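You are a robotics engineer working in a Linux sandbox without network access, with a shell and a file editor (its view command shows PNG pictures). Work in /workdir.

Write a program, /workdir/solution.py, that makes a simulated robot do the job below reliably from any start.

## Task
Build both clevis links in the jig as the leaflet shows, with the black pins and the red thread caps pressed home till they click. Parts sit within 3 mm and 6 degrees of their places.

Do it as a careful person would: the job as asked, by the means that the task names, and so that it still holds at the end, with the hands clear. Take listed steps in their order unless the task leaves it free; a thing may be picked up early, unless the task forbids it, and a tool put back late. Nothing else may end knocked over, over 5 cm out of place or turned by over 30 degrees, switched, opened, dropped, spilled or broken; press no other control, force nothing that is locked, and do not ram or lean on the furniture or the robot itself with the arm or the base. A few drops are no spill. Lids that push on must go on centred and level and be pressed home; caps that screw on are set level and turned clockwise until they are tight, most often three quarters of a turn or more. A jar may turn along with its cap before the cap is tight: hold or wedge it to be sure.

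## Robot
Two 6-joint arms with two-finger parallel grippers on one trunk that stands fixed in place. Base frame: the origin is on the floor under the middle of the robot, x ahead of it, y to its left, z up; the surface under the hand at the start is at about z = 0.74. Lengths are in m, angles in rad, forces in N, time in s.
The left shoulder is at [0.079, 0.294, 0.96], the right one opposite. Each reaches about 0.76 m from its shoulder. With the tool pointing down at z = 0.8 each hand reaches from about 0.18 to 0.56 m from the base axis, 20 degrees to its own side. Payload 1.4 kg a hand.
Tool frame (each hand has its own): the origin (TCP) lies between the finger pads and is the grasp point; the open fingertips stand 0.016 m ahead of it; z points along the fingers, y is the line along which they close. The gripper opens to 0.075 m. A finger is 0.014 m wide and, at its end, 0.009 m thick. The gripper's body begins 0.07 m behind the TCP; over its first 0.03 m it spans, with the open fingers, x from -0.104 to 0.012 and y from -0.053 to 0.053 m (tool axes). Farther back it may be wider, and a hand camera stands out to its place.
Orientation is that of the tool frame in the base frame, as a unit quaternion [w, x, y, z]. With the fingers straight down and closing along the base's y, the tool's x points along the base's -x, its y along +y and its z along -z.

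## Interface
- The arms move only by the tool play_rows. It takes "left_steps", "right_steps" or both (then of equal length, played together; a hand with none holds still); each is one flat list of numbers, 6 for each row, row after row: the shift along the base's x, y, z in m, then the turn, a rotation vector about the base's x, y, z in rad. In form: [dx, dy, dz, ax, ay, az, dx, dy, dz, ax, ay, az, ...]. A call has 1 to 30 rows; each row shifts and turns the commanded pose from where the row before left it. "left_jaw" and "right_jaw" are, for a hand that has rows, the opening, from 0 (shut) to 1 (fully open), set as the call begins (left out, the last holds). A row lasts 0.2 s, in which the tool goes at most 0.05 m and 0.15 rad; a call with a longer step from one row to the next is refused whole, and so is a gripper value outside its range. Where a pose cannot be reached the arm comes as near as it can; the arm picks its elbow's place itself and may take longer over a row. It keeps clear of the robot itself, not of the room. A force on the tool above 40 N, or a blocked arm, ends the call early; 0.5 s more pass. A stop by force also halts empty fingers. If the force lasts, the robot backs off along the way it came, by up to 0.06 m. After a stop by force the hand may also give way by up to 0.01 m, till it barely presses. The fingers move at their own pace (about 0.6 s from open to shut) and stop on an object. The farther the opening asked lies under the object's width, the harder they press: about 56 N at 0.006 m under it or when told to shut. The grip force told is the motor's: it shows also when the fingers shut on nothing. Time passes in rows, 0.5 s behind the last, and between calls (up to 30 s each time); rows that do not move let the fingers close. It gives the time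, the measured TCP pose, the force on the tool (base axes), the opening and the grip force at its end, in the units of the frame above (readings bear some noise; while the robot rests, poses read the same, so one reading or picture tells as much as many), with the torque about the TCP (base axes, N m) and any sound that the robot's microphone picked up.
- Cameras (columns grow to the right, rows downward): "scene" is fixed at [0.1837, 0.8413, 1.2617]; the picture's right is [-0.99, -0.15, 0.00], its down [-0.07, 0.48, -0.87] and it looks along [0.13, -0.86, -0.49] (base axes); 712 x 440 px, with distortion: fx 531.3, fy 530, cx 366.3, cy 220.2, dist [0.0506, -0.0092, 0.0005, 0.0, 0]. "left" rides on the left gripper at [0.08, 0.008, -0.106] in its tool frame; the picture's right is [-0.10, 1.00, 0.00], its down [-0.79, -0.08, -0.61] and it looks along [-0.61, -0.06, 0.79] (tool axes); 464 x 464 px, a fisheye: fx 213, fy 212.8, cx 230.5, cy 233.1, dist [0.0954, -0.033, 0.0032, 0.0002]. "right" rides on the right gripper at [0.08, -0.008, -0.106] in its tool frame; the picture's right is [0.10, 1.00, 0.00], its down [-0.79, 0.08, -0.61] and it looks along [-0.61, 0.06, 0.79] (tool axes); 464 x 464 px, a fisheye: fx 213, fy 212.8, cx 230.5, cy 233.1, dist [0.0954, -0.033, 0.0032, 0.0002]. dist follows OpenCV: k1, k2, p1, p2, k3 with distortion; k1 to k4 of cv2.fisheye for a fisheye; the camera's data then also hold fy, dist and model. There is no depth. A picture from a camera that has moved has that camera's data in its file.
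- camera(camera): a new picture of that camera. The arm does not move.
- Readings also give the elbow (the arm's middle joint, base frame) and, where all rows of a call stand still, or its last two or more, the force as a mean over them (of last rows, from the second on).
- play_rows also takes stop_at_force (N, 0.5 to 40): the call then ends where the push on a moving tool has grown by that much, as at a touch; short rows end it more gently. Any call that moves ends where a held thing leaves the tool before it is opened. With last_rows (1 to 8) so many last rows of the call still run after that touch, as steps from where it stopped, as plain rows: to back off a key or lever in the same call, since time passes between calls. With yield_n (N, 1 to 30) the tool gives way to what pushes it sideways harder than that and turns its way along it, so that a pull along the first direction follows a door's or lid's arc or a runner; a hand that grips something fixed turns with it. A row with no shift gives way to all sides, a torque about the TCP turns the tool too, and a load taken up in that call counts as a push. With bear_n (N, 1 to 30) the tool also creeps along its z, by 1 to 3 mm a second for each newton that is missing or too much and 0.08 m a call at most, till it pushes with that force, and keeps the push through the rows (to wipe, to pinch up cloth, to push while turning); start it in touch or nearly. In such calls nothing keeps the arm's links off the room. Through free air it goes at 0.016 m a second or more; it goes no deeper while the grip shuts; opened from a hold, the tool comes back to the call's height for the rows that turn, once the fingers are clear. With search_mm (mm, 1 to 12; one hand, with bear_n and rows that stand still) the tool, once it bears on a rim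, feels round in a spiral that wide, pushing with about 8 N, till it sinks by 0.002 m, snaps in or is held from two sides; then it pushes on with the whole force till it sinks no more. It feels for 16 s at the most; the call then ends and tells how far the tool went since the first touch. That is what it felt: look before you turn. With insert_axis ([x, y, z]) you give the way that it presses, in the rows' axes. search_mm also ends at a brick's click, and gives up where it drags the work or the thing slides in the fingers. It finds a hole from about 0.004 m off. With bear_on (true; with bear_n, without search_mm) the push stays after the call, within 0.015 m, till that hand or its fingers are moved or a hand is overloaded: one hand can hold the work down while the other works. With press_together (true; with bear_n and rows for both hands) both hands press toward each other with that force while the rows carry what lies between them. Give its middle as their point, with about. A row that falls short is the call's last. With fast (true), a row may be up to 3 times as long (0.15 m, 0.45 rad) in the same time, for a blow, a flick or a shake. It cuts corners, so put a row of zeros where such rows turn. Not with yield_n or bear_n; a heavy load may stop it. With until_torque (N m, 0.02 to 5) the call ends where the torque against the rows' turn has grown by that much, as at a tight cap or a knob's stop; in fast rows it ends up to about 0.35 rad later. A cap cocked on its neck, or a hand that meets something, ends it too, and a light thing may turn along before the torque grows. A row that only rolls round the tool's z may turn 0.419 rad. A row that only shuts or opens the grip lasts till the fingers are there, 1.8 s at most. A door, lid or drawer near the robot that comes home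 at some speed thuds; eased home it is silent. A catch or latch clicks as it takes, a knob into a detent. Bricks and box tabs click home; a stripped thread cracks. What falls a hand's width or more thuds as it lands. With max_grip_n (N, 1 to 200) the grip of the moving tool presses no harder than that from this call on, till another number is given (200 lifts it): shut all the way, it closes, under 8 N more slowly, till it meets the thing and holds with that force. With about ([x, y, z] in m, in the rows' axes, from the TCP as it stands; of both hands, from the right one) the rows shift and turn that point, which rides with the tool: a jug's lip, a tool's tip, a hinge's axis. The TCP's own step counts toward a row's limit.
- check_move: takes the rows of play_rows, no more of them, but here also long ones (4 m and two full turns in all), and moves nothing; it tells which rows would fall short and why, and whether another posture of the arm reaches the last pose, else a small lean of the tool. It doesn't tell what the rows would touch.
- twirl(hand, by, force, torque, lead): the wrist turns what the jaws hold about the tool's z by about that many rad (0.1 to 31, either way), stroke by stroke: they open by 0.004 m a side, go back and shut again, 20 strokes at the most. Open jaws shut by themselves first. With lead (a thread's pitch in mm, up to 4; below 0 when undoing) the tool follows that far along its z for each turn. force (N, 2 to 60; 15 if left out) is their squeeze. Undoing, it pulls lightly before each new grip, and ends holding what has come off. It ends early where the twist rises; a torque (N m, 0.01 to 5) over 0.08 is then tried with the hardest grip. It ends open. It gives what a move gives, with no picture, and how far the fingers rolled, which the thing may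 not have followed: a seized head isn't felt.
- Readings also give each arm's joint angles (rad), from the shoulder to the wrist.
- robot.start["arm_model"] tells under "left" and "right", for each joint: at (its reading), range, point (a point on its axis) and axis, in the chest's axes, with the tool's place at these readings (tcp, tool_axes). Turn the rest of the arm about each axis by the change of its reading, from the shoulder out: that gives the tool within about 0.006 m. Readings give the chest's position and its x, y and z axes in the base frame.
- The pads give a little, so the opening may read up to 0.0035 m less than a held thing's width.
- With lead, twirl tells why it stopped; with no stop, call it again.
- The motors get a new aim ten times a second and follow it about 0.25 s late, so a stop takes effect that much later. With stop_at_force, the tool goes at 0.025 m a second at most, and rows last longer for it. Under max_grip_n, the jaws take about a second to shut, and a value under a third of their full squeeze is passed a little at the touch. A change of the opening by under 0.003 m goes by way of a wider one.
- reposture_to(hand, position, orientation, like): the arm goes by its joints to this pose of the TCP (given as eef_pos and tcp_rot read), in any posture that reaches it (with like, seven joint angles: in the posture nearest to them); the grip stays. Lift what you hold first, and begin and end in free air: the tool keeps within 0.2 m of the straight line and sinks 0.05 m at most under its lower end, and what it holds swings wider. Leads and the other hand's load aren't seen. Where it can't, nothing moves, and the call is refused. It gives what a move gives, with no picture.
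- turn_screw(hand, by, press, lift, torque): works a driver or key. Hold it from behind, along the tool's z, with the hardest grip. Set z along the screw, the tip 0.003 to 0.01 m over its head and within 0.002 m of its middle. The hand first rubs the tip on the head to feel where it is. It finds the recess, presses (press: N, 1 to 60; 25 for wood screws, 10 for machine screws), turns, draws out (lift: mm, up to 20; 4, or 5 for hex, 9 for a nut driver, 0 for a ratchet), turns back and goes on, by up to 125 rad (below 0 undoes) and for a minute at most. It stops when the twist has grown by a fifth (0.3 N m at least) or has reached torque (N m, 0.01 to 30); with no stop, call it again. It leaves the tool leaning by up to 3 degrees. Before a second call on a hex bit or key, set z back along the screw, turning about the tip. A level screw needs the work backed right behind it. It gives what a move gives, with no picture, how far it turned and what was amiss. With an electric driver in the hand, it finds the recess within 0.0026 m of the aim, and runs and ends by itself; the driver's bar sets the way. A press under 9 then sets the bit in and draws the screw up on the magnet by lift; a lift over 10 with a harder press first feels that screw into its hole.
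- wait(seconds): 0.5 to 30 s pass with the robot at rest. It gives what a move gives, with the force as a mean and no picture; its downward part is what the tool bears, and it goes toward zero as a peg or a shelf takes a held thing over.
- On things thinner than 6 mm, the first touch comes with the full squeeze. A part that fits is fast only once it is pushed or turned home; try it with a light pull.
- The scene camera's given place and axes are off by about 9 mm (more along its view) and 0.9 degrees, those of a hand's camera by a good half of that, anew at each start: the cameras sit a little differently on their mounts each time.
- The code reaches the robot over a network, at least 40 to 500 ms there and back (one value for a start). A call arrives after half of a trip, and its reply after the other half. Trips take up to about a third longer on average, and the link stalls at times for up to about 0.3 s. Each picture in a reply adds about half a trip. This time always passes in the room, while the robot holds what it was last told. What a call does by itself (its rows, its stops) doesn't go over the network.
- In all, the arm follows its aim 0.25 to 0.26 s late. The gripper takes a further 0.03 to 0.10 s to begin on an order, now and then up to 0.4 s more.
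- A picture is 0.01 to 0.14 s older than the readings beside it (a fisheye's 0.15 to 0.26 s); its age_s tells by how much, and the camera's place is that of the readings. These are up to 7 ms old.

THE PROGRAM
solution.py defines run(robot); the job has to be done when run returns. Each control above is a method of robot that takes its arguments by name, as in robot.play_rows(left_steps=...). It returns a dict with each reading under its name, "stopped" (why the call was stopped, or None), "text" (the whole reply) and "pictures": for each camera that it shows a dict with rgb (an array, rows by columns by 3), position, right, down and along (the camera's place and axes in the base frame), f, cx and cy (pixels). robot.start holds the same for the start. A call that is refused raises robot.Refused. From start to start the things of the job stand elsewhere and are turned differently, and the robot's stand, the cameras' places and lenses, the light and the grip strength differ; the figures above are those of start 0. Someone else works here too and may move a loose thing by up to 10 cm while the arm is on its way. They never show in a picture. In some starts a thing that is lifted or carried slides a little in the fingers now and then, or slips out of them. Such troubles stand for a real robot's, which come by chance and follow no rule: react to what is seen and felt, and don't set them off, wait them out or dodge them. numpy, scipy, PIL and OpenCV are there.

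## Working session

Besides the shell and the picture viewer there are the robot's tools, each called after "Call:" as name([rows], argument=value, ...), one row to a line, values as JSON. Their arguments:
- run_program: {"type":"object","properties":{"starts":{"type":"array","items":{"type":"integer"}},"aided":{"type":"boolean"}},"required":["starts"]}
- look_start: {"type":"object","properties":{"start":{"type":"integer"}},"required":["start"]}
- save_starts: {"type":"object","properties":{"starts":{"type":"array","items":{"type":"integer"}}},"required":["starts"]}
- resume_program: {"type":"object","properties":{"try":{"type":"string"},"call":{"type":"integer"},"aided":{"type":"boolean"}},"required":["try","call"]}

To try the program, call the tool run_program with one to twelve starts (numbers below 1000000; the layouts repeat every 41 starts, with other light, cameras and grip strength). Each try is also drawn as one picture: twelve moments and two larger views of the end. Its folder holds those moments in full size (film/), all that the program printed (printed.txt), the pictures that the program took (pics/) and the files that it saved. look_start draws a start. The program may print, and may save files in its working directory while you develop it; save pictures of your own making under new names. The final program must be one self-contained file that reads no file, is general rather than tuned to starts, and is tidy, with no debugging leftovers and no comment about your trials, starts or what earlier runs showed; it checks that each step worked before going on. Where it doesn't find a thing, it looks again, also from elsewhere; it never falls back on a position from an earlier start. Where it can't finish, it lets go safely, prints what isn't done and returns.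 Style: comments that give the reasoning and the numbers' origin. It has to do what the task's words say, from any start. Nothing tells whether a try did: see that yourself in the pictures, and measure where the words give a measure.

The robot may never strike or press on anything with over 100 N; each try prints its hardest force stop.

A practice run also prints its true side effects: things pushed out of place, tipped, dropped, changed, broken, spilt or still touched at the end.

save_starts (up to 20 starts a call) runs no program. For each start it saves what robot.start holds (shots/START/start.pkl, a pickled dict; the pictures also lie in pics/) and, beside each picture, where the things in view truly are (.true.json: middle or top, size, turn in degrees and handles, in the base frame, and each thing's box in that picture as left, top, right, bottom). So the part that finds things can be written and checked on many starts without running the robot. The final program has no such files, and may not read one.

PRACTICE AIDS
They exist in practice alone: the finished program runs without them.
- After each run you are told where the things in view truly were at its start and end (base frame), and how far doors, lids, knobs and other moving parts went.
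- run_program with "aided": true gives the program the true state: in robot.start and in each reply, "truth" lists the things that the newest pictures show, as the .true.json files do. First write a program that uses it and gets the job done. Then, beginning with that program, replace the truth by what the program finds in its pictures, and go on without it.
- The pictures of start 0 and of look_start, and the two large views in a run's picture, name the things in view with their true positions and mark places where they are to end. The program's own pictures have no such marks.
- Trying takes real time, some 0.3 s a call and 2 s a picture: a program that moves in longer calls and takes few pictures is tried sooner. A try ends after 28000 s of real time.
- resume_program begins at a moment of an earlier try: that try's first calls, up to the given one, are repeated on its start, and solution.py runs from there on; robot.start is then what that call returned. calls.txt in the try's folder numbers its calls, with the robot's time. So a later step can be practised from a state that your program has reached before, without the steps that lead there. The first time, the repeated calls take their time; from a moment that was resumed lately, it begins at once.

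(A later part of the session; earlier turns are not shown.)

```bash
cd /workdir && ls && wc -l src/*.py
```

```text
__pycache__
build.sh
dev.py
exp
final.sh
lb
lg
pics
plot.py
runs
shots
solution.py
src
src_014
src_017
src_018
src_019
src_020
src_022
src_025
src_026
src_027
start0
tl.py
v
   171 src/10_geometry.py
   278 src/20_vision.py
   118 src/30_models.py
   110 src/35_calibration.py
    72 src/40_room.py
   235 src/45_arm.py
   136 src/50_scene.py
   371 src/55_find.py
   362 src/60_plan.py
   143 src/65_look.py
   187 src/70_skills.py
   328 src/75_fit.py
   185 src/80_job.py
    11 src/90_run.py
  2707 total
```

```bash
cd /workdir && cat src/55_find.py
```

```text
# ---------------------------------------------------------------- finding the loose parts

def resting(height, tilt=0, axis=1):
    return pose((0, 0, height * MM), rot(axis, tilt * DEG))


# The ways a part can rest on the table, the usual one first. A pin may also lean with its head on a ledge.
RESTS = {"blue": [resting(4.5)], "green": [resting(4.5)], "fork": [resting(11.9), resting(12.3, 90, 0)],
         "bush": [resting(5.5), resting(5.5, 180), resting(8.5, 73)],
         "pin": [resting(21.5), resting(7.6, 82), resting(12, 67), resting(21.5, 180)],
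         "cap": [resting(8.2, 90), resting(11), resting(11, 180)]}
# What stands out by its colour, seen from above: its height, and stretches of x with their half-widths (mm).
PATCHES = {"blue": (5, [(-62, 62, 9)]), "green": (5, [(-50, 50, 9)]), "fork": (14, [(-20, 0, 12), (10, 33, 6)]),
           "bush": (8, [(0, 0, 9.5)]), "pin": (35, [(0, 0, 9)]), "cap": (12, [(0, 0, 9.5)]),
           "rack": (12, [(0, 52, 22)])}
PATCH_MIDDLE = {"pin": (0, 0, 14.5 * MM), "fork": (20 * MM, 0, 0)}      # elsewhere it is the origin
DULL = ("fork", "pin")      # the kinds that have no colour of their own
CELL = 0.002
TABLE_AREA = ((0.168, 0.80), (-0.50, 0.50))
TABLE_AXES = np.arange(0.17, 0.95, 0.005), np.arange(-0.7, 0.7, 0.005)


def around(point, reach):
    """A window of the table; a part that was moved may lie a little under the slab."""
    return [(max(value - reach, low - 0.05), min(value + reach, high + 0.05))
            for value, (low, high) in zip(point, TABLE_AREA)]


def likeness(view, kind, jig=None):
    """How much each pixel looks like a kind of thing (-1 to 1). Ratios of colours ignore shadows.
    With the jig's pose, forks and pins are told from its plate too."""
    red, green, blue = np.moveaxis(np.log(np.maximum(cv2.GaussianBlur(view.rgb, (0, 0), 0.7), 0) + 15), -1, 0)
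    warm, leafy, light = red - blue, green - (red + blue) / 2, (red + green + blue) / 3 - np.float32(np.log(195))
    tests = {"blue": [(-warm - 0.5) / 0.15], "green": [(leafy - 0.2) / 0.1], "cap": [(red - green - 0.5) / 0.15],
             "bush": [(warm - 0.25) / 0.12, (0.55 - red + green) / 0.1], "rack": [(warm - 0.2) / 0.1],
             "pin": [(-light - 0.7) / 0.2, (0.4 - np.abs(warm + 0.1)) / 0.1, (0.2 - leafy) / 0.1],
             "fork": [(-warm - 0.1) / 0.09, (warm + 0.5) / 0.1, (light + 1.0) / 0.2],
             "table": [np.clip((warm + 0.08) / 0.2, -0.6, 0.6)]}[kind]
    if jig is not None:
        # The jig's plate is about as blue as a fork and as dark as a pin; there they show by being lighter and darker.
        plate = silhouette(view, JIG, jig)
        inner = cv2.erode(plate, np.ones((7, 7), np.uint8)) > 0
        if inner.any():
            ground = np.uint8(np.clip(80 * np.where(inner, light, np.median(light[inner])) + 210, 0, 255))
            lighter = light - (cv2.medianBlur(ground, 51) - 210.0) / 80
            contrast = (lighter - 0.25) / 0.1 if kind == "fork" else (-lighter - 0.25) / 0.1
            rim = cv2.dilate(plate, np.ones((7, 7), np.uint8)) > 0
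            tests[0] = np.where(inner, contrast, np.where(rim, np.minimum(tests[0], contrast), tests[0]))
            tests[0][cv2.dilate(silhouette(view, FITTINGS, jig), np.ones((3, 3), np.uint8)) > 0] = 0
    return np.clip(np.min(tests, 0), -1, 1).astype(np.float32)


def patch_kernel(kind, yaw):
    """Averages the colour score over a part's patch, less its mean in a band round it."""
    reach = 60 if kind == "rack" else 46 if kind in ("blue", "green", "fork") else 13
    axis = np.arange(-reach, reach + 1) * CELL / MM
    x, y, _ = np.moveaxis(grid(axis, axis, 0) @ rot(2, yaw), -1, 0)
    y = np.maximum(np.abs(y) - 63, 0) if kind == "rack" else y
    beyond = np.min([np.hypot(x - np.clip(x, a, b), y) - half for a, b, half in PATCHES[kind][1]], 0)
    inner, outer = beyond < 0, (beyond > 6) & (beyond < 13)
    return (inner / inner.sum() - outer / outer.sum()) / 2


def patches(kind, views, masks, window, jig=None, height=None):
    """Scores and poses (at the patch's height) of the spots that have a kind's colour and size, best first."""
    points = grid(*(np.arange(a, b, CELL) for a, b in window), TABLE + (height or PATCHES[kind][0]) * MM)
    seen = top_view(views, (likeness(view, kind, jig) for view in views), masks, points)
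    yaws = {"fork": np.arange(0, 360, 12), "blue": np.arange(0, 180, 6), "green": np.arange(0, 180, 6),
            "rack": np.arange(0, 180, 5)}.get(kind, np.zeros(1)) * DEG
    scores = np.array([cv2.filter2D(seen, -1, patch_kernel(kind, yaw), borderType=cv2.BORDER_CONSTANT) for yaw in yaws])
    best = scores.max(0)
    peaks = np.argwhere((best > 0.3) & (best == cv2.dilate(best, np.ones((11, 11), np.uint8))))
    found = [(best[i, j], pose(points[i, j], rot(2, yaws[scores[:, i, j].argmax()]))) for i, j in peaks]
    return sorted(found, key=lambda entry: -entry[0])[:12]


def is_upright(kind, T):
    """Whether a round part stands on one of its ends, so that its turn does not show."""
    return kind in ROUND and abs(T[2, 2]) > 0.9


def on_table(kind, T, shift, turn, lift=0.1):
    """The covariance of a part that rests on something level. A lying pin may lean on a ledge,
    and so may a fork that has fallen onto something."""
    leans = kind == "pin" and not is_upright(kind, T) or kind == "fork" and T[2, 3] > TABLE + 17 * MM
    tilt = 6 if leans else 0.7
    return spread((shift, shift, lift + 2 * leans), (tilt, tilt, 0 if is_upright(kind, T) else turn), T[:3, :3].T,
                  PATCH_MIDDLE.get(kind, (0, 0, 0)))


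def clear_views(views, masks, point, count):
    """The nearest views that show a point and what is round it."""
    rings = point + lathe([(0.012, 0), (0.028, 0)], n=8)
    ranked = []
    for view, mask in zip(views, masks):
        shown = sample(mask, view.project(rings)[None])[0]
        if shown[:8].mean() > 0.6:
            ranked.append((np.linalg.norm(view.T[:3, 3] - point) / shown.mean() ** 2, view))
    return [view for _, view in sorted(ranked, key=lambda entry: entry[0])[:count]]


def fit_all(views, shape, T, cov, screens=(), trials=600):
    """One pose from several pictures; each picture's own place is good to about a millimetre."""
    fits = []
    for view in views:
        fits.append(fit(view, shape, T, cov, screens, trials))
        if fits[-1].match < 0.45:
            break
        T, cov, trials = fits[-1].T, fits[-1].cov + spread((1.5, 1.5, 0), 0.3, T[:3, :3].T), 400
    return Fit(T, cov, np.mean([f.match for f in fits]), fits[0].length, np.mean([f.support for f in fits]))


def convincing(kind, found, colour):
    """colour, match and support each run from 0 to 1; the limits lie between the sums of parts and of clutter."""
    return colour + found.match + found.support > {"pin": 1.9, "fork": 1.6, "cap": 1.9}.get(kind, 1.7)


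def identify(kind, views, spot, heights, screens):
    """Try the ways in which a part could rest so that its patch lies at the spot; return the best fit.
    heights is a map of what it could rest on."""
    best, merit = Fit(spot, None), 0
    floors = np.unique(heights[tuple(cells(spot[:3, 3] + lathe([(0, 0), (0.012, 0)], n=8)).T)].round(3))[:2]
    mark = PATCH_MIDDLE.get(kind, (0, 0, 0))
    shift, trials = (6, 4000) if kind == "fork" else (4, 500)
    for rest in RESTS[kind]:
        even = is_upright(kind, rest) or kind in NESTS
        for floor, yaw in product(floors, [0] if even else [0, 180] if kind == "fork" else range(0, 360, 30)):
            T = pose((0, 0, floor), spot[:3, :3] @ rot(2, yaw * DEG)) @ rest
            # The patch was placed at a guessed height; it truly lies somewhere along that line of sight.
            T[:2, 3] += views[0].on_level(views[0].project(spot[:3, 3]), act(T, mark)[2])[:2] - act(T, mark)[:2]
            found = fit_all(views, SHAPES[kind], T, on_table(kind, T, shift, 10), screens, trials)
            # An unusual way of lying has to fit clearly better, and so does one with no floor under it. But the
            # outline of a bush that stands right way up fits one that stands on its flange nearly as well.
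            usual = rest is RESTS[kind][0] or kind == "bush" and even
            floating = np.abs(heights[tuple(cells(Part(kind, found.T).core()).T)] - floor).min() > 2 * MM
            worth = found.match + found.support - 0.15 * (not usual) - 0.3 * floating
            if worth > merit:
                best, merit = found, worth
        if merit > (1.1 if kind == "fork" else 1.5) and not (kind == "bush" and rest is RESTS[kind][0]):
            break
    return best


def find_walls(table):
    """A map of heights for the leaflet at the back and a wall at the side, from the map of how much the
    table's colour shows; both are bluer than it."""
    cell, (xs, ys) = 0.005, TABLE_AXES
    points = grid(xs, ys, TABLE)
    x, y, _ = np.moveaxis(grid(*(MAP_CORNER[i] + np.arange(MAP_SIZE[i]) * MM for i in (0, 1)), 0), -1, 0)
    heights = np.zeros(MAP_SIZE, np.float32)
    for side in (1, -1):
        across = table[(xs > 0.3) & (xs < 0.6)].mean(0)[::side]
        drop = np.convolve(across, np.repeat([-1 / 6, 1 / 6], 6), "same") * (ys > 0.42) * (ys < 0.66)
        if drop.max() > 0.25:
            heights[side * y > ys[drop.argmax()] - 0.01] = 2
    # The leaflet is 0.42 m wide and leans back by some 25 degrees; 22 are allowed for.
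    best, local = (0, 0, None), grid(np.arange(-36, 37) * cell, np.arange(-50, 51) * cell, 0)
    for yaw in np.arange(-40, 41, 2) * DEG:
        depth, along, _ = np.moveaxis(local @ rot(2, yaw), -1, 0)
        board = (np.abs(along) < 0.21) & (depth > 0) & (depth < 0.06)
        round_it = (np.abs(along) < 0.24) & (np.abs(depth) < 0.06) & ~board
        score = cv2.filter2D(table, -1, round_it / round_it.sum() - board / board.sum()) * (xs > 0.45)[:, None]
        i = np.unravel_index(score.argmax(), score.shape)
        best = max(best, (score[i], yaw, points[i]), key=lambda entry: entry[0])
    score, yaw, foot = best
    if score > 0.1:
        depth, along, _ = np.moveaxis((np.dstack([x, y, 0 * x]) - foot) @ rot(2, yaw), -1, 0)
        board = (np.abs(along) < 0.225) & (depth > -0.01)
        heights[board] = np.maximum(heights[board], TABLE + np.minimum(2.5 * (depth[board] + 0.01), 0.25))
    return heights


class Part:
    def __init__(self, kind, T):
        self.kind, self.T, self.shape = kind, T, SHAPES[kind]
        self.seen_in = None                 # the picture that last showed it
        self.way_out = np.zeros(3)          # if it is stuck halfway in its seat, the shift that frees it
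        self.failures = 0
        self.sure = 0.0                     # how much speaks for a cap's being this way round

    def turn_round(self):
        self.T, self.sure = self.T @ pose(R=rot(0, np.pi)), abs(self.sure)

    def middle(self):
        return act(self.T, PATCH_MIDDLE.get(self.kind, (0, 0, 0)))

    def floor(self):
        return act(self.T, np.vstack(self.shape.corners))[:, 2].min()

    def core(self):
        """Points along the part's middle, about a centimetre apart."""
        ends = {"blue": (-60, 60), "green": (-48, 48), "fork": (0, 50), "pin": (-16, 14.5)}.get(self.kind, (0, 0))
        axis = UP if self.kind == "pin" else (1, 0, 0)
        return act(self.T, np.outer(np.linspace(*ends, round((ends[1] - ends[0]) / 10) + 1) * MM, axis))

    def covers(self, points, margin):
        return np.linalg.norm(self.core()[:, None, :2] - np.reshape(points, (-1, 3))[:, :2], axis=-1).min() < margin


class World:
    """What is known of the things on the table. Poses of seated parts are kept in the jig's frame."""

    def __init__(self, calibration, views):
        self.calibration, self.loose, self.seated, self.rack = calibration, [], {}, None
        self.hints = {kind: [] for kind in SHAPES}      # (weight, point): where a missing part may be
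        self.misses = []                                # (point, camera's place): where a part did not show from
        self.find_rack(views, [plain_sight(view, self.fixed()) for view in views], TABLE_AREA)
        table = top_view(views, (likeness(view, "table") for view in views),
                         (plain_sight(view, self.fixed()) for view in views), grid(*TABLE_AXES, TABLE))
        # A median over 55 mm wipes the loose parts out of this map.
        self.table = cv2.medianBlur(np.uint8(128 + 127 * table), 11) / 127 - 1
        self.walls = find_walls(self.table)

    def find_rack(self, views, masks, window):
        for _, spot in patches("rack", views, masks, window)[:2]:
            near = clear_views(views, masks, spot[:3, 3], 3)
            turns = raised(spot, TABLE - spot[2, 3]) @ np.array([np.eye(4), pose((0.052, 0, 0), rot(2, np.pi))])
            fits = [fit_all(near, RACK, T, spread((6, 6, 0.4), (0.3, 0.3, 3))) for T in turns if near]
            found = max(fits, key=lambda found: found.support, default=None)
            if found and found.match > 0.7 and found.length > 200:
                self.rack = found.T
                return

    def track_rack(self, view, mask, window):
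        """The rack is loose too, and may have been moved."""
        if self.rack is None or np.linalg.norm(self.rack[:2, 3] - np.mean(window, 1)) > 0.17:
            return
        found = fit(view, RACK, self.rack, spread((4, 4, 0.4), (0.3, 0.3, 1.5)))
        say("rack m%.2f l%d" % (found.match, found.length), fmt(step_between(self.rack, found.T)))  #dbg
        if found.match > 0.65 and found.length > 150:
            self.rack = found.T
        else:
            self.find_rack([view], [mask], around(self.rack[:3, 3], 0.25))

    def fixed(self):
        jig = self.calibration.jig()
        return ([(JIG, jig)] + [(part.shape, jig @ part.T) for part in self.seated.values()]
                + [(RACK, self.rack)] * (self.rack is not None))

    def parts(self, kind):
        return [part for part in self.loose if part.kind == kind]

    def beside(self, parts, margin):
        """The loose parts of other kinds that come within the margin of these."""
        return [other for other in self.loose
                if any(other.kind != part.kind and other.covers(part.core(), margin) for part in parts)]

    def fallen_on(self, parts):
        """The pins that have toppled onto these parts, or against them."""
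        return [pin for pin in self.beside(parts, 0.014) if pin.kind == "pin" and not is_upright("pin", pin.T)]

    def glaring(self, point, eyes):
        """For cameras at these places: whether a part at this point has failed to show from within 25 degrees
        of there. Seen against the light, a bush's flange shines white."""
        sights = np.reshape([spot - eye for spot, eye in self.misses if np.linalg.norm(spot - point) < 0.03], (-1, 3))
        return (unit(point - eyes) @ unit(sights).T > np.cos(25 * DEG)).any(-1)

    def things(self, *without):
        return self.fixed() + [(part.shape, part.T) for part in self.loose if part not in without]

    def room(self, *without):
        return Room(self.things(*without), self.walls)

    def notice(self, views, window=TABLE_AREA, dropped=None):
        """Bring the list of loose parts up to date with what these pictures show of a window of the table.
        Forks and pins hardly stand out from the jig, so only a kind that was dropped is looked for on it."""
        jig = self.calibration.jig()
        hiding = [(part.shape, jig @ part.T) for part in self.seated.values()]
        plain = [plain_sight(view, hiding) for view in views]
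        if len(views) == 1:
            self.track_rack(views[0], plain[0], window)
        off_jig, off_rack = ([plain_sight(view, things) for view in views]
                             for things in (hiding + self.fixed()[:1], self.fixed()[1:]))
        screens = [(shape, T, 0) for shape, T in self.fixed()[1:]]
        for part in list(self.loose):
            self.track(part, views, plain, window, screens)
        for kind in SHAPES:
            on_jig_too = kind == dropped or kind not in DULL
            masks = off_rack if kind == "bush" else plain if on_jig_too else off_jig
            self.discover(kind, views, masks, window, screens, jig if kind in DULL and on_jig_too else None)
        for cap in self.parts("cap"):
            if cap.seen_in in views:
                self.orient(cap)

    def discover(self, kind, views, masks, window, screens, jig):
        """Note the parts of one kind that these pictures show anew."""
        # A pin's head is 35 mm high if it stands, and 10 mm if it lies.
        spots = [spot for height in ((None, 10) if kind == "pin" else (None,))
                 for spot in patches(kind, views, masks, window, jig, height)]
        # What topples or drops may come to lie on the jig, the rack or a bar.
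        bars = [(part.shape, part.T) for part in self.loose if part.kind in NESTS and kind not in NESTS]
        heights = Room(self.fixed() + bars, self.walls).tight if spots else None
        for score, spot in spots:
            point, fresh = spot[:3, 3], [part for part in self.loose if part.seen_in in views]
            if sum(part.kind == kind for part in [*fresh, *self.seated.values()]) == (1 if kind in NESTS else 4):
                return
            near = clear_views(views, masks, point, 2)
            if not near or self.walls[tuple(cells(point))] > 0 or self.explained(spot, near[0], fresh):
                continue
            found = identify(kind, near, spot, heights, screens)
            on_jig = kind in DULL and (np.abs(act(inv(self.calibration.jig()), point)[:2]) < PLATE[:2] * MM).all()
            say("spot", kind, spot[:3, 3] / MM, "c%.2f m%.2f s%.2f" % (score, found.match, found.support), on_jig)  #dbg
            if convincing(kind, found, 0.45 if on_jig else score):
                self.add(Part(kind, found.T), near[0])
            elif len(views) > 1:
                self.hints[kind].append((score + found.match, point))

    def check_holes(self, views):
        """A pin may stand in one of the jig's holes, where its colour does not give it away."""
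        jig, masks = self.calibration.jig(), [plain_sight(view) for view in views]
        for (x, hole, _), end in product(NESTS.values(), (1, -1)):
            T = jig @ pose(np.multiply((x, end * hole, -PLATE[2]), MM)) @ RESTS["pin"][0]
            pin = Part("pin", T)
            near = clear_views(views, masks, pin.middle(), 3)
            play = spread((1, 1, 0.5), (3, 3, 0), about=(0, 0, -0.015))
            found = near and fit_all(near, PIN, T, play, [(JIG, jig, 0)])
            if found and convincing("pin", found, 0.6):
                pin.T, pin.way_out = found.T, (PLATE[2] + 2) * MM * UP
                self.add(pin, near[0])

    def in_cradle(self, cap):
        return self.rack is not None and any(
            np.linalg.norm((self.rack @ cradle - cap.T)[:3, 3]) < 0.009 for cradle in CRADLES)

    def orient(self, cap):
        """A cap's outline is much the same either way round. In the rack its opening faces the block. Elsewhere
        the end that shows is the open one if its middle is darker than its rim by more than a fifth."""
        view = cap.seen_in
        toward = unit(view.T[:3, 3] - cap.T[:3, 3]) @ cap.T[:3, 2]
        if self.in_cradle(cap):
            cap.sure = -9 * cap.T[:3, 2] @ self.rack[:3, 0]
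        elif abs(toward) > 0.35:
            rings = [view.project(act(cap.T, lathe([(r, np.sign(toward) * 10.85)], n=12) * MM)) for r in (3, 7)]
            middle, rim = np.median(sample(view.rgb, rings)[..., 0], axis=1) + 10
            cap.sure -= np.sign(toward) * np.clip((np.log(rim / middle) - 0.23) / 0.1, -1, 1)
        say("orient", cap.T[:3, 3], cap.sure, toward, self.in_cradle(cap))  #dbg
        if cap.sure < 0:
            cap.turn_round()

    @staticmethod
    def explained(spot, view, parts):
        """Whether a patch belongs to one of these parts."""
        return any(part.shape.hides((inv(part.T) @ view.T)[:3, 3], act(inv(part.T), spot[None, :3, 3]), 3 * MM)[0]
                   for part in parts)

    def track(self, part, views, masks, window, screens):
        middle = part.middle()
        near = clear_views(views, masks, middle, 2)
        if not near or not all(a < value < b for value, (a, b) in zip(middle, window)):
            return
        others = [(other.shape, other.T, 0) for other in self.loose if other is not part and other.covers(middle, 0.08)]
        found = fit_all(near, part.shape, part.T, on_table(part.kind, part.T, 4, 5), screens + others)
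        points = np.array([middle]) + lathe([(0.006, 0)], n=8) if part.kind in ROUND else part.core()
        colour = np.mean(sample(likeness(near[0], part.kind), near[0].project(points)[None]))
        if convincing(part.kind, found, 0.5 + 0.35 * colour):
            part.T, part.seen_in = found.T, near[0]
        elif colour < -0.8 and not any(shape.hides((inv(T) @ near[0].T)[:3, 3], act(inv(T), middle[None]))[0]
                                       for shape, T, _ in screens + others):
            self.loose.remove(part)

    def add(self, part, view):
        """A part that shows where another was thought to lie takes its place, unless that one is seated."""
        same = [other for other in self.loose if other.covers(part.core(), 0.012) and other.kind == part.kind]
        in_jig = act(inv(self.calibration.jig()), part.middle())
        if not (any(other.seen_in is view for other in same)
                or any(other.covers(in_jig, 0.013) and other.kind == part.kind for other in self.seated.values())):
            part.seen_in, part.failures = view, max([other.failures for other in same], default=0)
            part.way_out = same[0].way_out if same else part.way_out
            self.loose = [other for other in self.loose if other not in same] + [part]
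```

```bash
cd /workdir && cat src/65_look.py src/80_job.py src/90_run.py
```

```text
# ---------------------------------------------------------------- looking for things with either hand

SEARCH_POINTS = np.array([(x, y, TABLE) for y in (-0.38, -0.22, -0.07, 0.07, 0.22, 0.38)
                          for x in (0.15, 0.3, 0.46, 0.62)])
# Axes of the tool for looking, and where in them the camera has a free view past the fingers.
LOOKING = np.array([tool_axes(yaw * DEG, tilt * DEG) for yaw in range(-105, 106, 15) for tilt in range(-20, 51, 10)])
SIGHTS = np.array([far * unit((-np.tan(ahead * DEG), aside, 1))
                   for far in (0.175, 0.2, 0.23) for ahead in (-7, 6, 18, 28) for aside in (-0.5, 0, 0.5)])


class Station:
    """Both arms, and what they have seen and heard."""

    def __init__(self, robot):
        self.calibration, self.sounds, self.world = Calibration(), [], None
        self.handled = set()                # the kinds of which one has been in a hand
        self.patience = 160                 # so many more pictures may be spent on searching
        self.arms = {hand: Arm(robot, hand, self.calibration, self.sounds) for hand in HANDS}
        # The hand that starts farther from the middle is the first to make room.
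        self.active = max(HANDS, key=lambda hand: abs(self.arms[hand].read[1, 3]))

    def room(self):
        if self.world:
            return self.world.room()
        # Until the table has been seen, the hands keep high over it and away from its far end and sides.
        walls = np.zeros(MAP_SIZE, np.float32)
        walls[470:] = walls[:, :200] = walls[:, -200:] = 2
        return Room([(Shape().piece(box((100, 700), (-600, 600), (740, 800))), np.eye(4))], walls)

    def park(self):
        self.arms[self.active].travel(own_side(self.active, *PARKING), self.room())

    def use(self, hand):
        """The hands cannot come within 0.2 m of each other, so one waits aside while the other works."""
        if self.active != hand:
            self.park()
        self.active = hand
        return self.arms[hand]

    def best_of(self, T, dislike, opening, room, hands=HANDS):
        """The hand and the index of the best of these ways (rows of tool poses); None if none can be had."""
        if not len(T):
            return None
        costs = {hand: dislike + 0.8 * (hand != self.active) + pose_costs(
            self.calibration, room, hand, T.reshape(-1, 4, 4), opening).reshape(len(T), -1).max(1) for hand in hands}
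        hand = min(hands, key=lambda hand: costs[hand].min())
        return (hand, costs[hand].argmin()) if np.isfinite(costs[hand].min()) else None

    def survey(self, shift):
        views = []
        for hand in sorted(HANDS, key=lambda hand: hand == self.active):
            arm, own = self.use(hand), []
            for *place, opening in SURVEY:
                arm.travel(pose(shift) @ own_side(hand, *place), self.room(), opening)
                own.append(arm.look())
            if arm.table_colour is None:
                arm.table_colour = table_colour(own)
                for view in own:
                    view.balance(arm.table_colour)
            views += own
        return views

    def look_round(self):
        """Find the jig, calibrate the arms on it and note the loose parts."""
        views = []
        for shift in ((0, 0, 0), (0.02, 0, 0.04)):
            views += self.survey(shift)
            self.calibration.forget()
            if calibrate(self.calibration, views):
                self.world = World(self.calibration, views)
                self.world.notice(views)
                self.world.check_holes(views)
                say("found", [part.kind for part in self.world.loose])  #dbg
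                return
        raise Trouble("the jig was not found")

    def lookouts(self, point, axes, opening, room):
        """Tool poses with these axes from which the camera sees a point: the poses, their lines of sight,
        and how little they are liked."""
        R, own = np.repeat(axes, len(SIGHTS), 0), np.tile(SIGHTS, (len(axes), 1))
        sights = (R @ own[..., None])[..., 0]
        T = pose(point - sights - R @ EYE, R)
        tips = fingers(T, opening)[:, :16]
        clear = ((room.gap(room.wide, tips) > 0.015) & (tips[..., 2].min(1) > TABLE + 0.05)
                 & ~SLAB.hides(point, point - sights, 0.014))
        behind = room.gap(room.near, point - sights[:, None] * np.linspace(0.1, 0.5, 12)[:, None]) < 0
        flat = np.maximum(np.arccos(-unit(sights)[:, 2]) / DEG - 35, 0)
        dislike = (3 * behind + 5 * self.world.glaring(point, point - sights) + 0.04 * flat
                   + 10 * np.linalg.norm(own, axis=1) + 4 * np.abs(own[:, 1]))
        return T[clear], unit(sights[clear]), dislike[clear]

    def view_of(self, point, yaw):
        """A picture of a spot from 0.2 m off, about along yaw; None if no hand gets there."""
        room = self.room()
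        T, sights, dislike = self.lookouts(point, LOOKING, 0.02, room)
        # The spot is wanted in the open middle of the picture, 25 degrees from straight down.
        wish, open_middle = rot(2, yaw) @ (0.42, 0, -0.91), T[:, :3, :3] @ (-0.35, 0, 0.94)
        dislike += 3 * np.linalg.norm(sights - wish, axis=1) + 2 * np.linalg.norm(sights - open_middle, axis=1)
        best = self.best_of(T, dislike, 0.02, room)
        if best:
            arm = self.use(best[0])
            arm.travel(T[best[1]], room, 0.02)
            return arm.look()

    def search(self, kind, spots):
        """Look at these (point, yaw) in turn, until one more part of this kind is known."""
        count = len(self.world.parts(kind))
        for point, yaw in spots[:self.patience]:
            self.patience -= 1
            view = self.view_of(np.r_[point[:2], TABLE], yaw)
            if view:
                self.world.notice([view], around(point, 0.15), kind if kind in self.handled else None)
                say("search", kind, np.array(point), view.hand, [part.kind for part in self.world.loose])  #dbg
            if len(self.world.parts(kind)) > count:
                return True
            count = len(self.world.parts(kind))
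        return False

    def find_again(self, part, point, start=None):
        """Forget where a part was thought to lie, and look for it round a point, or on its way there from start."""
        world = self.world
        world.loose = [other for other in world.loose if other is not part]
        known = world.parts(part.kind)
        under_slab = [(np.array([0.15, point[1], TABLE]), 0)] * int(point[0] < 0.28)
        way = [] if start is None else np.linspace(point, start, int(np.linalg.norm(start - point) / 0.17) + 2)[1:]
        spots = [(spot, 0) for spot in (point, *way)] + under_slab + [(point, 1), (point, -1)]
        if not self.search(part.kind, spots):
            world.hints[part.kind].append((9, point))
        for other in world.parts(part.kind):
            if other not in known:
                other.failures = part.failures + 1

    def search_table(self, kind, yaw):
        """Look for a missing part: first at the likely spots, then all over the table."""
        hints = [point for _, point in sorted(self.world.hints[kind], key=lambda hint: -hint[0])[:4]]
        self.world.hints[kind] = []
        if kind == "cap" and self.world.rack is not None:
            hints.append(self.world.rack[:3, 3])
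        # The grid is gone through from the side of the best hint, so that the hands change over only once.
        side = 1 if hints and hints[0][1] > 0 else -1
        return self.search(kind, [(point, yaw) for point in hints + list(SEARCH_POINTS[::-side])])


# ---------------------------------------------------------------- the whole job

ORDER = ("blue", "green", "bush", "fork", "pin", "cap")         # the leaflet's steps
NAMES = {"blue": "bar", "green": "bar", "bush": "bush", "fork": "fork", "pin": "lock pin", "cap": "thread cap"}


def seats_of(kind):
    return [(kind, kind, 0)] if kind in NESTS else [(kind, nest, end) for nest in NESTS for end in (1, -1)]


def step_before(seat):
    kind, nest, end = seat
    return None if kind in NESTS else (nest, nest, 0) if kind == "bush" else (ORDER[ORDER.index(kind) - 1], nest, end)


def persist(action, *arguments):
    """An arm that was stopped has backed off by itself, so what it was doing is worth trying again."""
    for last in (False, False, True):
        try:
            return action(*arguments)
        except Trouble:
            say("TROUBLE again", __import__("sys").exc_info()[1])  #dbg
            if last:
                raise


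class Job:
    def __init__(self, robot):
        self.station, self.fitter = Station(robot), None
        self.tried = {}         # for each seat, the fitter that last left a part there

    def clear_hand(self):
        """Leave the fingers empty and clear; tells whether they still had the part and laid it down again."""
        fitter = self.fitter
        fitter.arm.relax()
        if not fitter.holding():
            fitter.withdraw()
            return False
        if fitter.target is not None:
            if fitter.is_in():
                fitter.let_go()
                return False
            fitter.back_out()
            fitter.target = None
        fitter.put_back()
        return True

    def free_hand(self):
        """As clear_hand; but a part that is caught and will not come away is let go where it is."""
        try:
            return persist(self.clear_hand)
        except Trouble:
            persist(self.fitter.withdraw)
            return False

    def make(self, move):
        """Make one move of one part, and tidy up if it goes wrong."""
        station, part = self.station, move.part
        self.fitter = fitter = persist(Fitter, station, move)
        try:
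            seen = fitter.approach()
            if seen is None:
                say("REPLAN")  #dbg
                part.failures += 0.5
                if part.seen_in is not fitter.arm.seen:
                    station.world.misses.append((part.middle(), fitter.arm.seen.T[:3, 3]))
                    station.find_again(part, part.middle())
                return
            fitter.pick(seen)
            if not move.place.seat:
                fitter.put_down(move.place)
                if move.rough or move.place.tips:
                    part.failures = -1
                    station.find_again(part, part.middle())
                return
            fitter.fit_in()
        except Trouble as trouble:
            say("TROUBLE", trouble)  #dbg
            where, carried = fitter.arm.pose()[:3, 3], part not in station.world.loose
            laid_down = self.free_hand()
            if laid_down and isinstance(trouble, Blocked) and part.kind == "cap" and not station.world.in_cradle(part):
                # Perhaps it met the stud with its closed end.
                part.failures, part.sure = part.failures + 1, 9
                part.turn_round()
                return
            if laid_down or not carried:
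                if is_upright(part.kind, part.T):       # it may be gripped from any side, so try another
                    station.world.misses.append((part.middle(), act(part.T @ move.G @ HOVER, EYE)))
                persist(station.find_again, part, part.middle())
                return
            if fitter.target is None:
                persist(station.find_again, part, where, part.middle())
                return
        self.tried[move.goal.seat] = fitter
        persist(fitter.finish)

    def found_in(self, seat):
        """Whether a part that was lost sight of lies in its seat after all; it is then seen home."""
        fitter = self.tried.pop(seat, None)
        if not fitter or fitter.review() is None:
            return False
        fitter.part = Part(fitter.kind, fitter.part.T)
        self.station.sounds.clear()
        fitter.finish()
        return True

    def reopen(self, seat):
        """A part has been knocked from its seat. Unless it can be pushed home again it has to be looked for,
        and so do those that were fitted after it."""
        world = self.station.world
        part = world.seated.pop(seat)
        lost = [] if persist(self.found_in, seat) else [part]
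        for other in list(world.seated):        # they are listed in the order in which they were fitted
            if step_before(other) not in (None, *world.seated):
                lost.append(world.seated.pop(other))
        for part in lost:
            persist(self.station.find_again, part, act(world.calibration.jig(), part.middle()))

    def plan(self, kind, seats):
        """The next move for these seats. A pin that has fallen onto one of the parts is taken away first,
        and so is whatever lies in the way to a seat or leaves the fingers no room."""
        world, active = self.station.world, self.station.active
        parts = world.parts(kind)

        def aside(others):
            moves = (Planner(world, other.kind).choose([other], seats_of(other.kind)[:1], active, aside=True)
                     for other in others if other.failures < 4)
            return next(filter(None, moves), None)

        planner = Planner(world, kind)
        in_the_way = [other for other in obstacles(world, seats) if other.kind != kind]
        move = aside(world.fallen_on(parts) + in_the_way) or planner.choose(parts, seats, active)
        if move and (move.cost < 8 or move.part.kind != kind):
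            return move
        pairs = [(move.part, move.goal.seat)] if move else zip(parts, seats)
        return (aside(other for pair in pairs for other in planner.hindrances(*pair)) or move
                or aside(obstacles(world, seats, 0.05) + world.beside(parts, 0.05)))

    def fill(self, kind):
        """Seat all parts of one kind."""
        station, world, yaws = self.station, self.station.world, [-0.3, 0.9, -1.1]
        for _ in range(5 * len(seats_of(kind)) + 8):
            seats = [seat for seat in seats_of(kind)
                     if seat not in world.seated and step_before(seat) in (None, *world.seated)]
            if not seats or not yaws:
                return
            move = self.plan(kind, seats)
            if move:
                say("MOVE", move.goal.seat, move.hand, "cost %.1f w%.0f" % (move.cost, move.width / MM), move.part.T[:3, 3], ypr(move.part.T @ move.G), "ROUGH" * move.rough, "direct" if move.place.seat else "via %s" % move.place.way[-1][:3, 3])  #dbg
                self.make(move)
                if self.fitter.knocked:
                    say("KNOCKED", self.fitter.knocked)  #dbg
                    self.reopen(self.fitter.knocked)
                continue
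            say("NO MOVE", kind, seats, [part.T[:3] for part in world.parts(kind)])  #dbg
            # Parts for which there is no move may have been seen wrongly.
            doubtful = [part for part in world.loose
                        if part.kind == kind and part.failures < 3 or part in obstacles(world, seats)]
            for part in doubtful:
                persist(station.find_again, part, part.middle())
            if doubtful or not world.parts(kind) and any(persist(self.found_in, seat) for seat in seats):
                continue
            if not persist(station.search_table, kind, yaws[0]):
                yaws.pop(0)

    def build(self):
        persist(self.station.look_round)
        # What could not be found or reached at first may be had once the table is emptier.
        for kind in ORDER * 2:
            try:
                self.fill(kind)
            except Trouble as trouble:
                print(f"Trouble with a {NAMES[kind]}: {trouble}")

    def leave(self):
        """Let go of whatever is still held, and take the working hand out of the way."""
        if self.fitter and self.fitter.load:
            self.free_hand()
        persist(self.station.park)

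    def undone(self):
        seated = self.station.world.seated if self.station.world else {}
        return [seat for kind in ORDER for seat in seats_of(kind) if seat not in seated]


def run(robot):
    job = Job(robot)
    for step in (job.build, job.leave):
        try:
            step()
        except Trouble as trouble:
            print(f"Gave up: {trouble}.")
    for kind, nest, _ in job.undone():
        print(f"Not done: a {NAMES[kind]} of the {nest} link is not in its place.")
```

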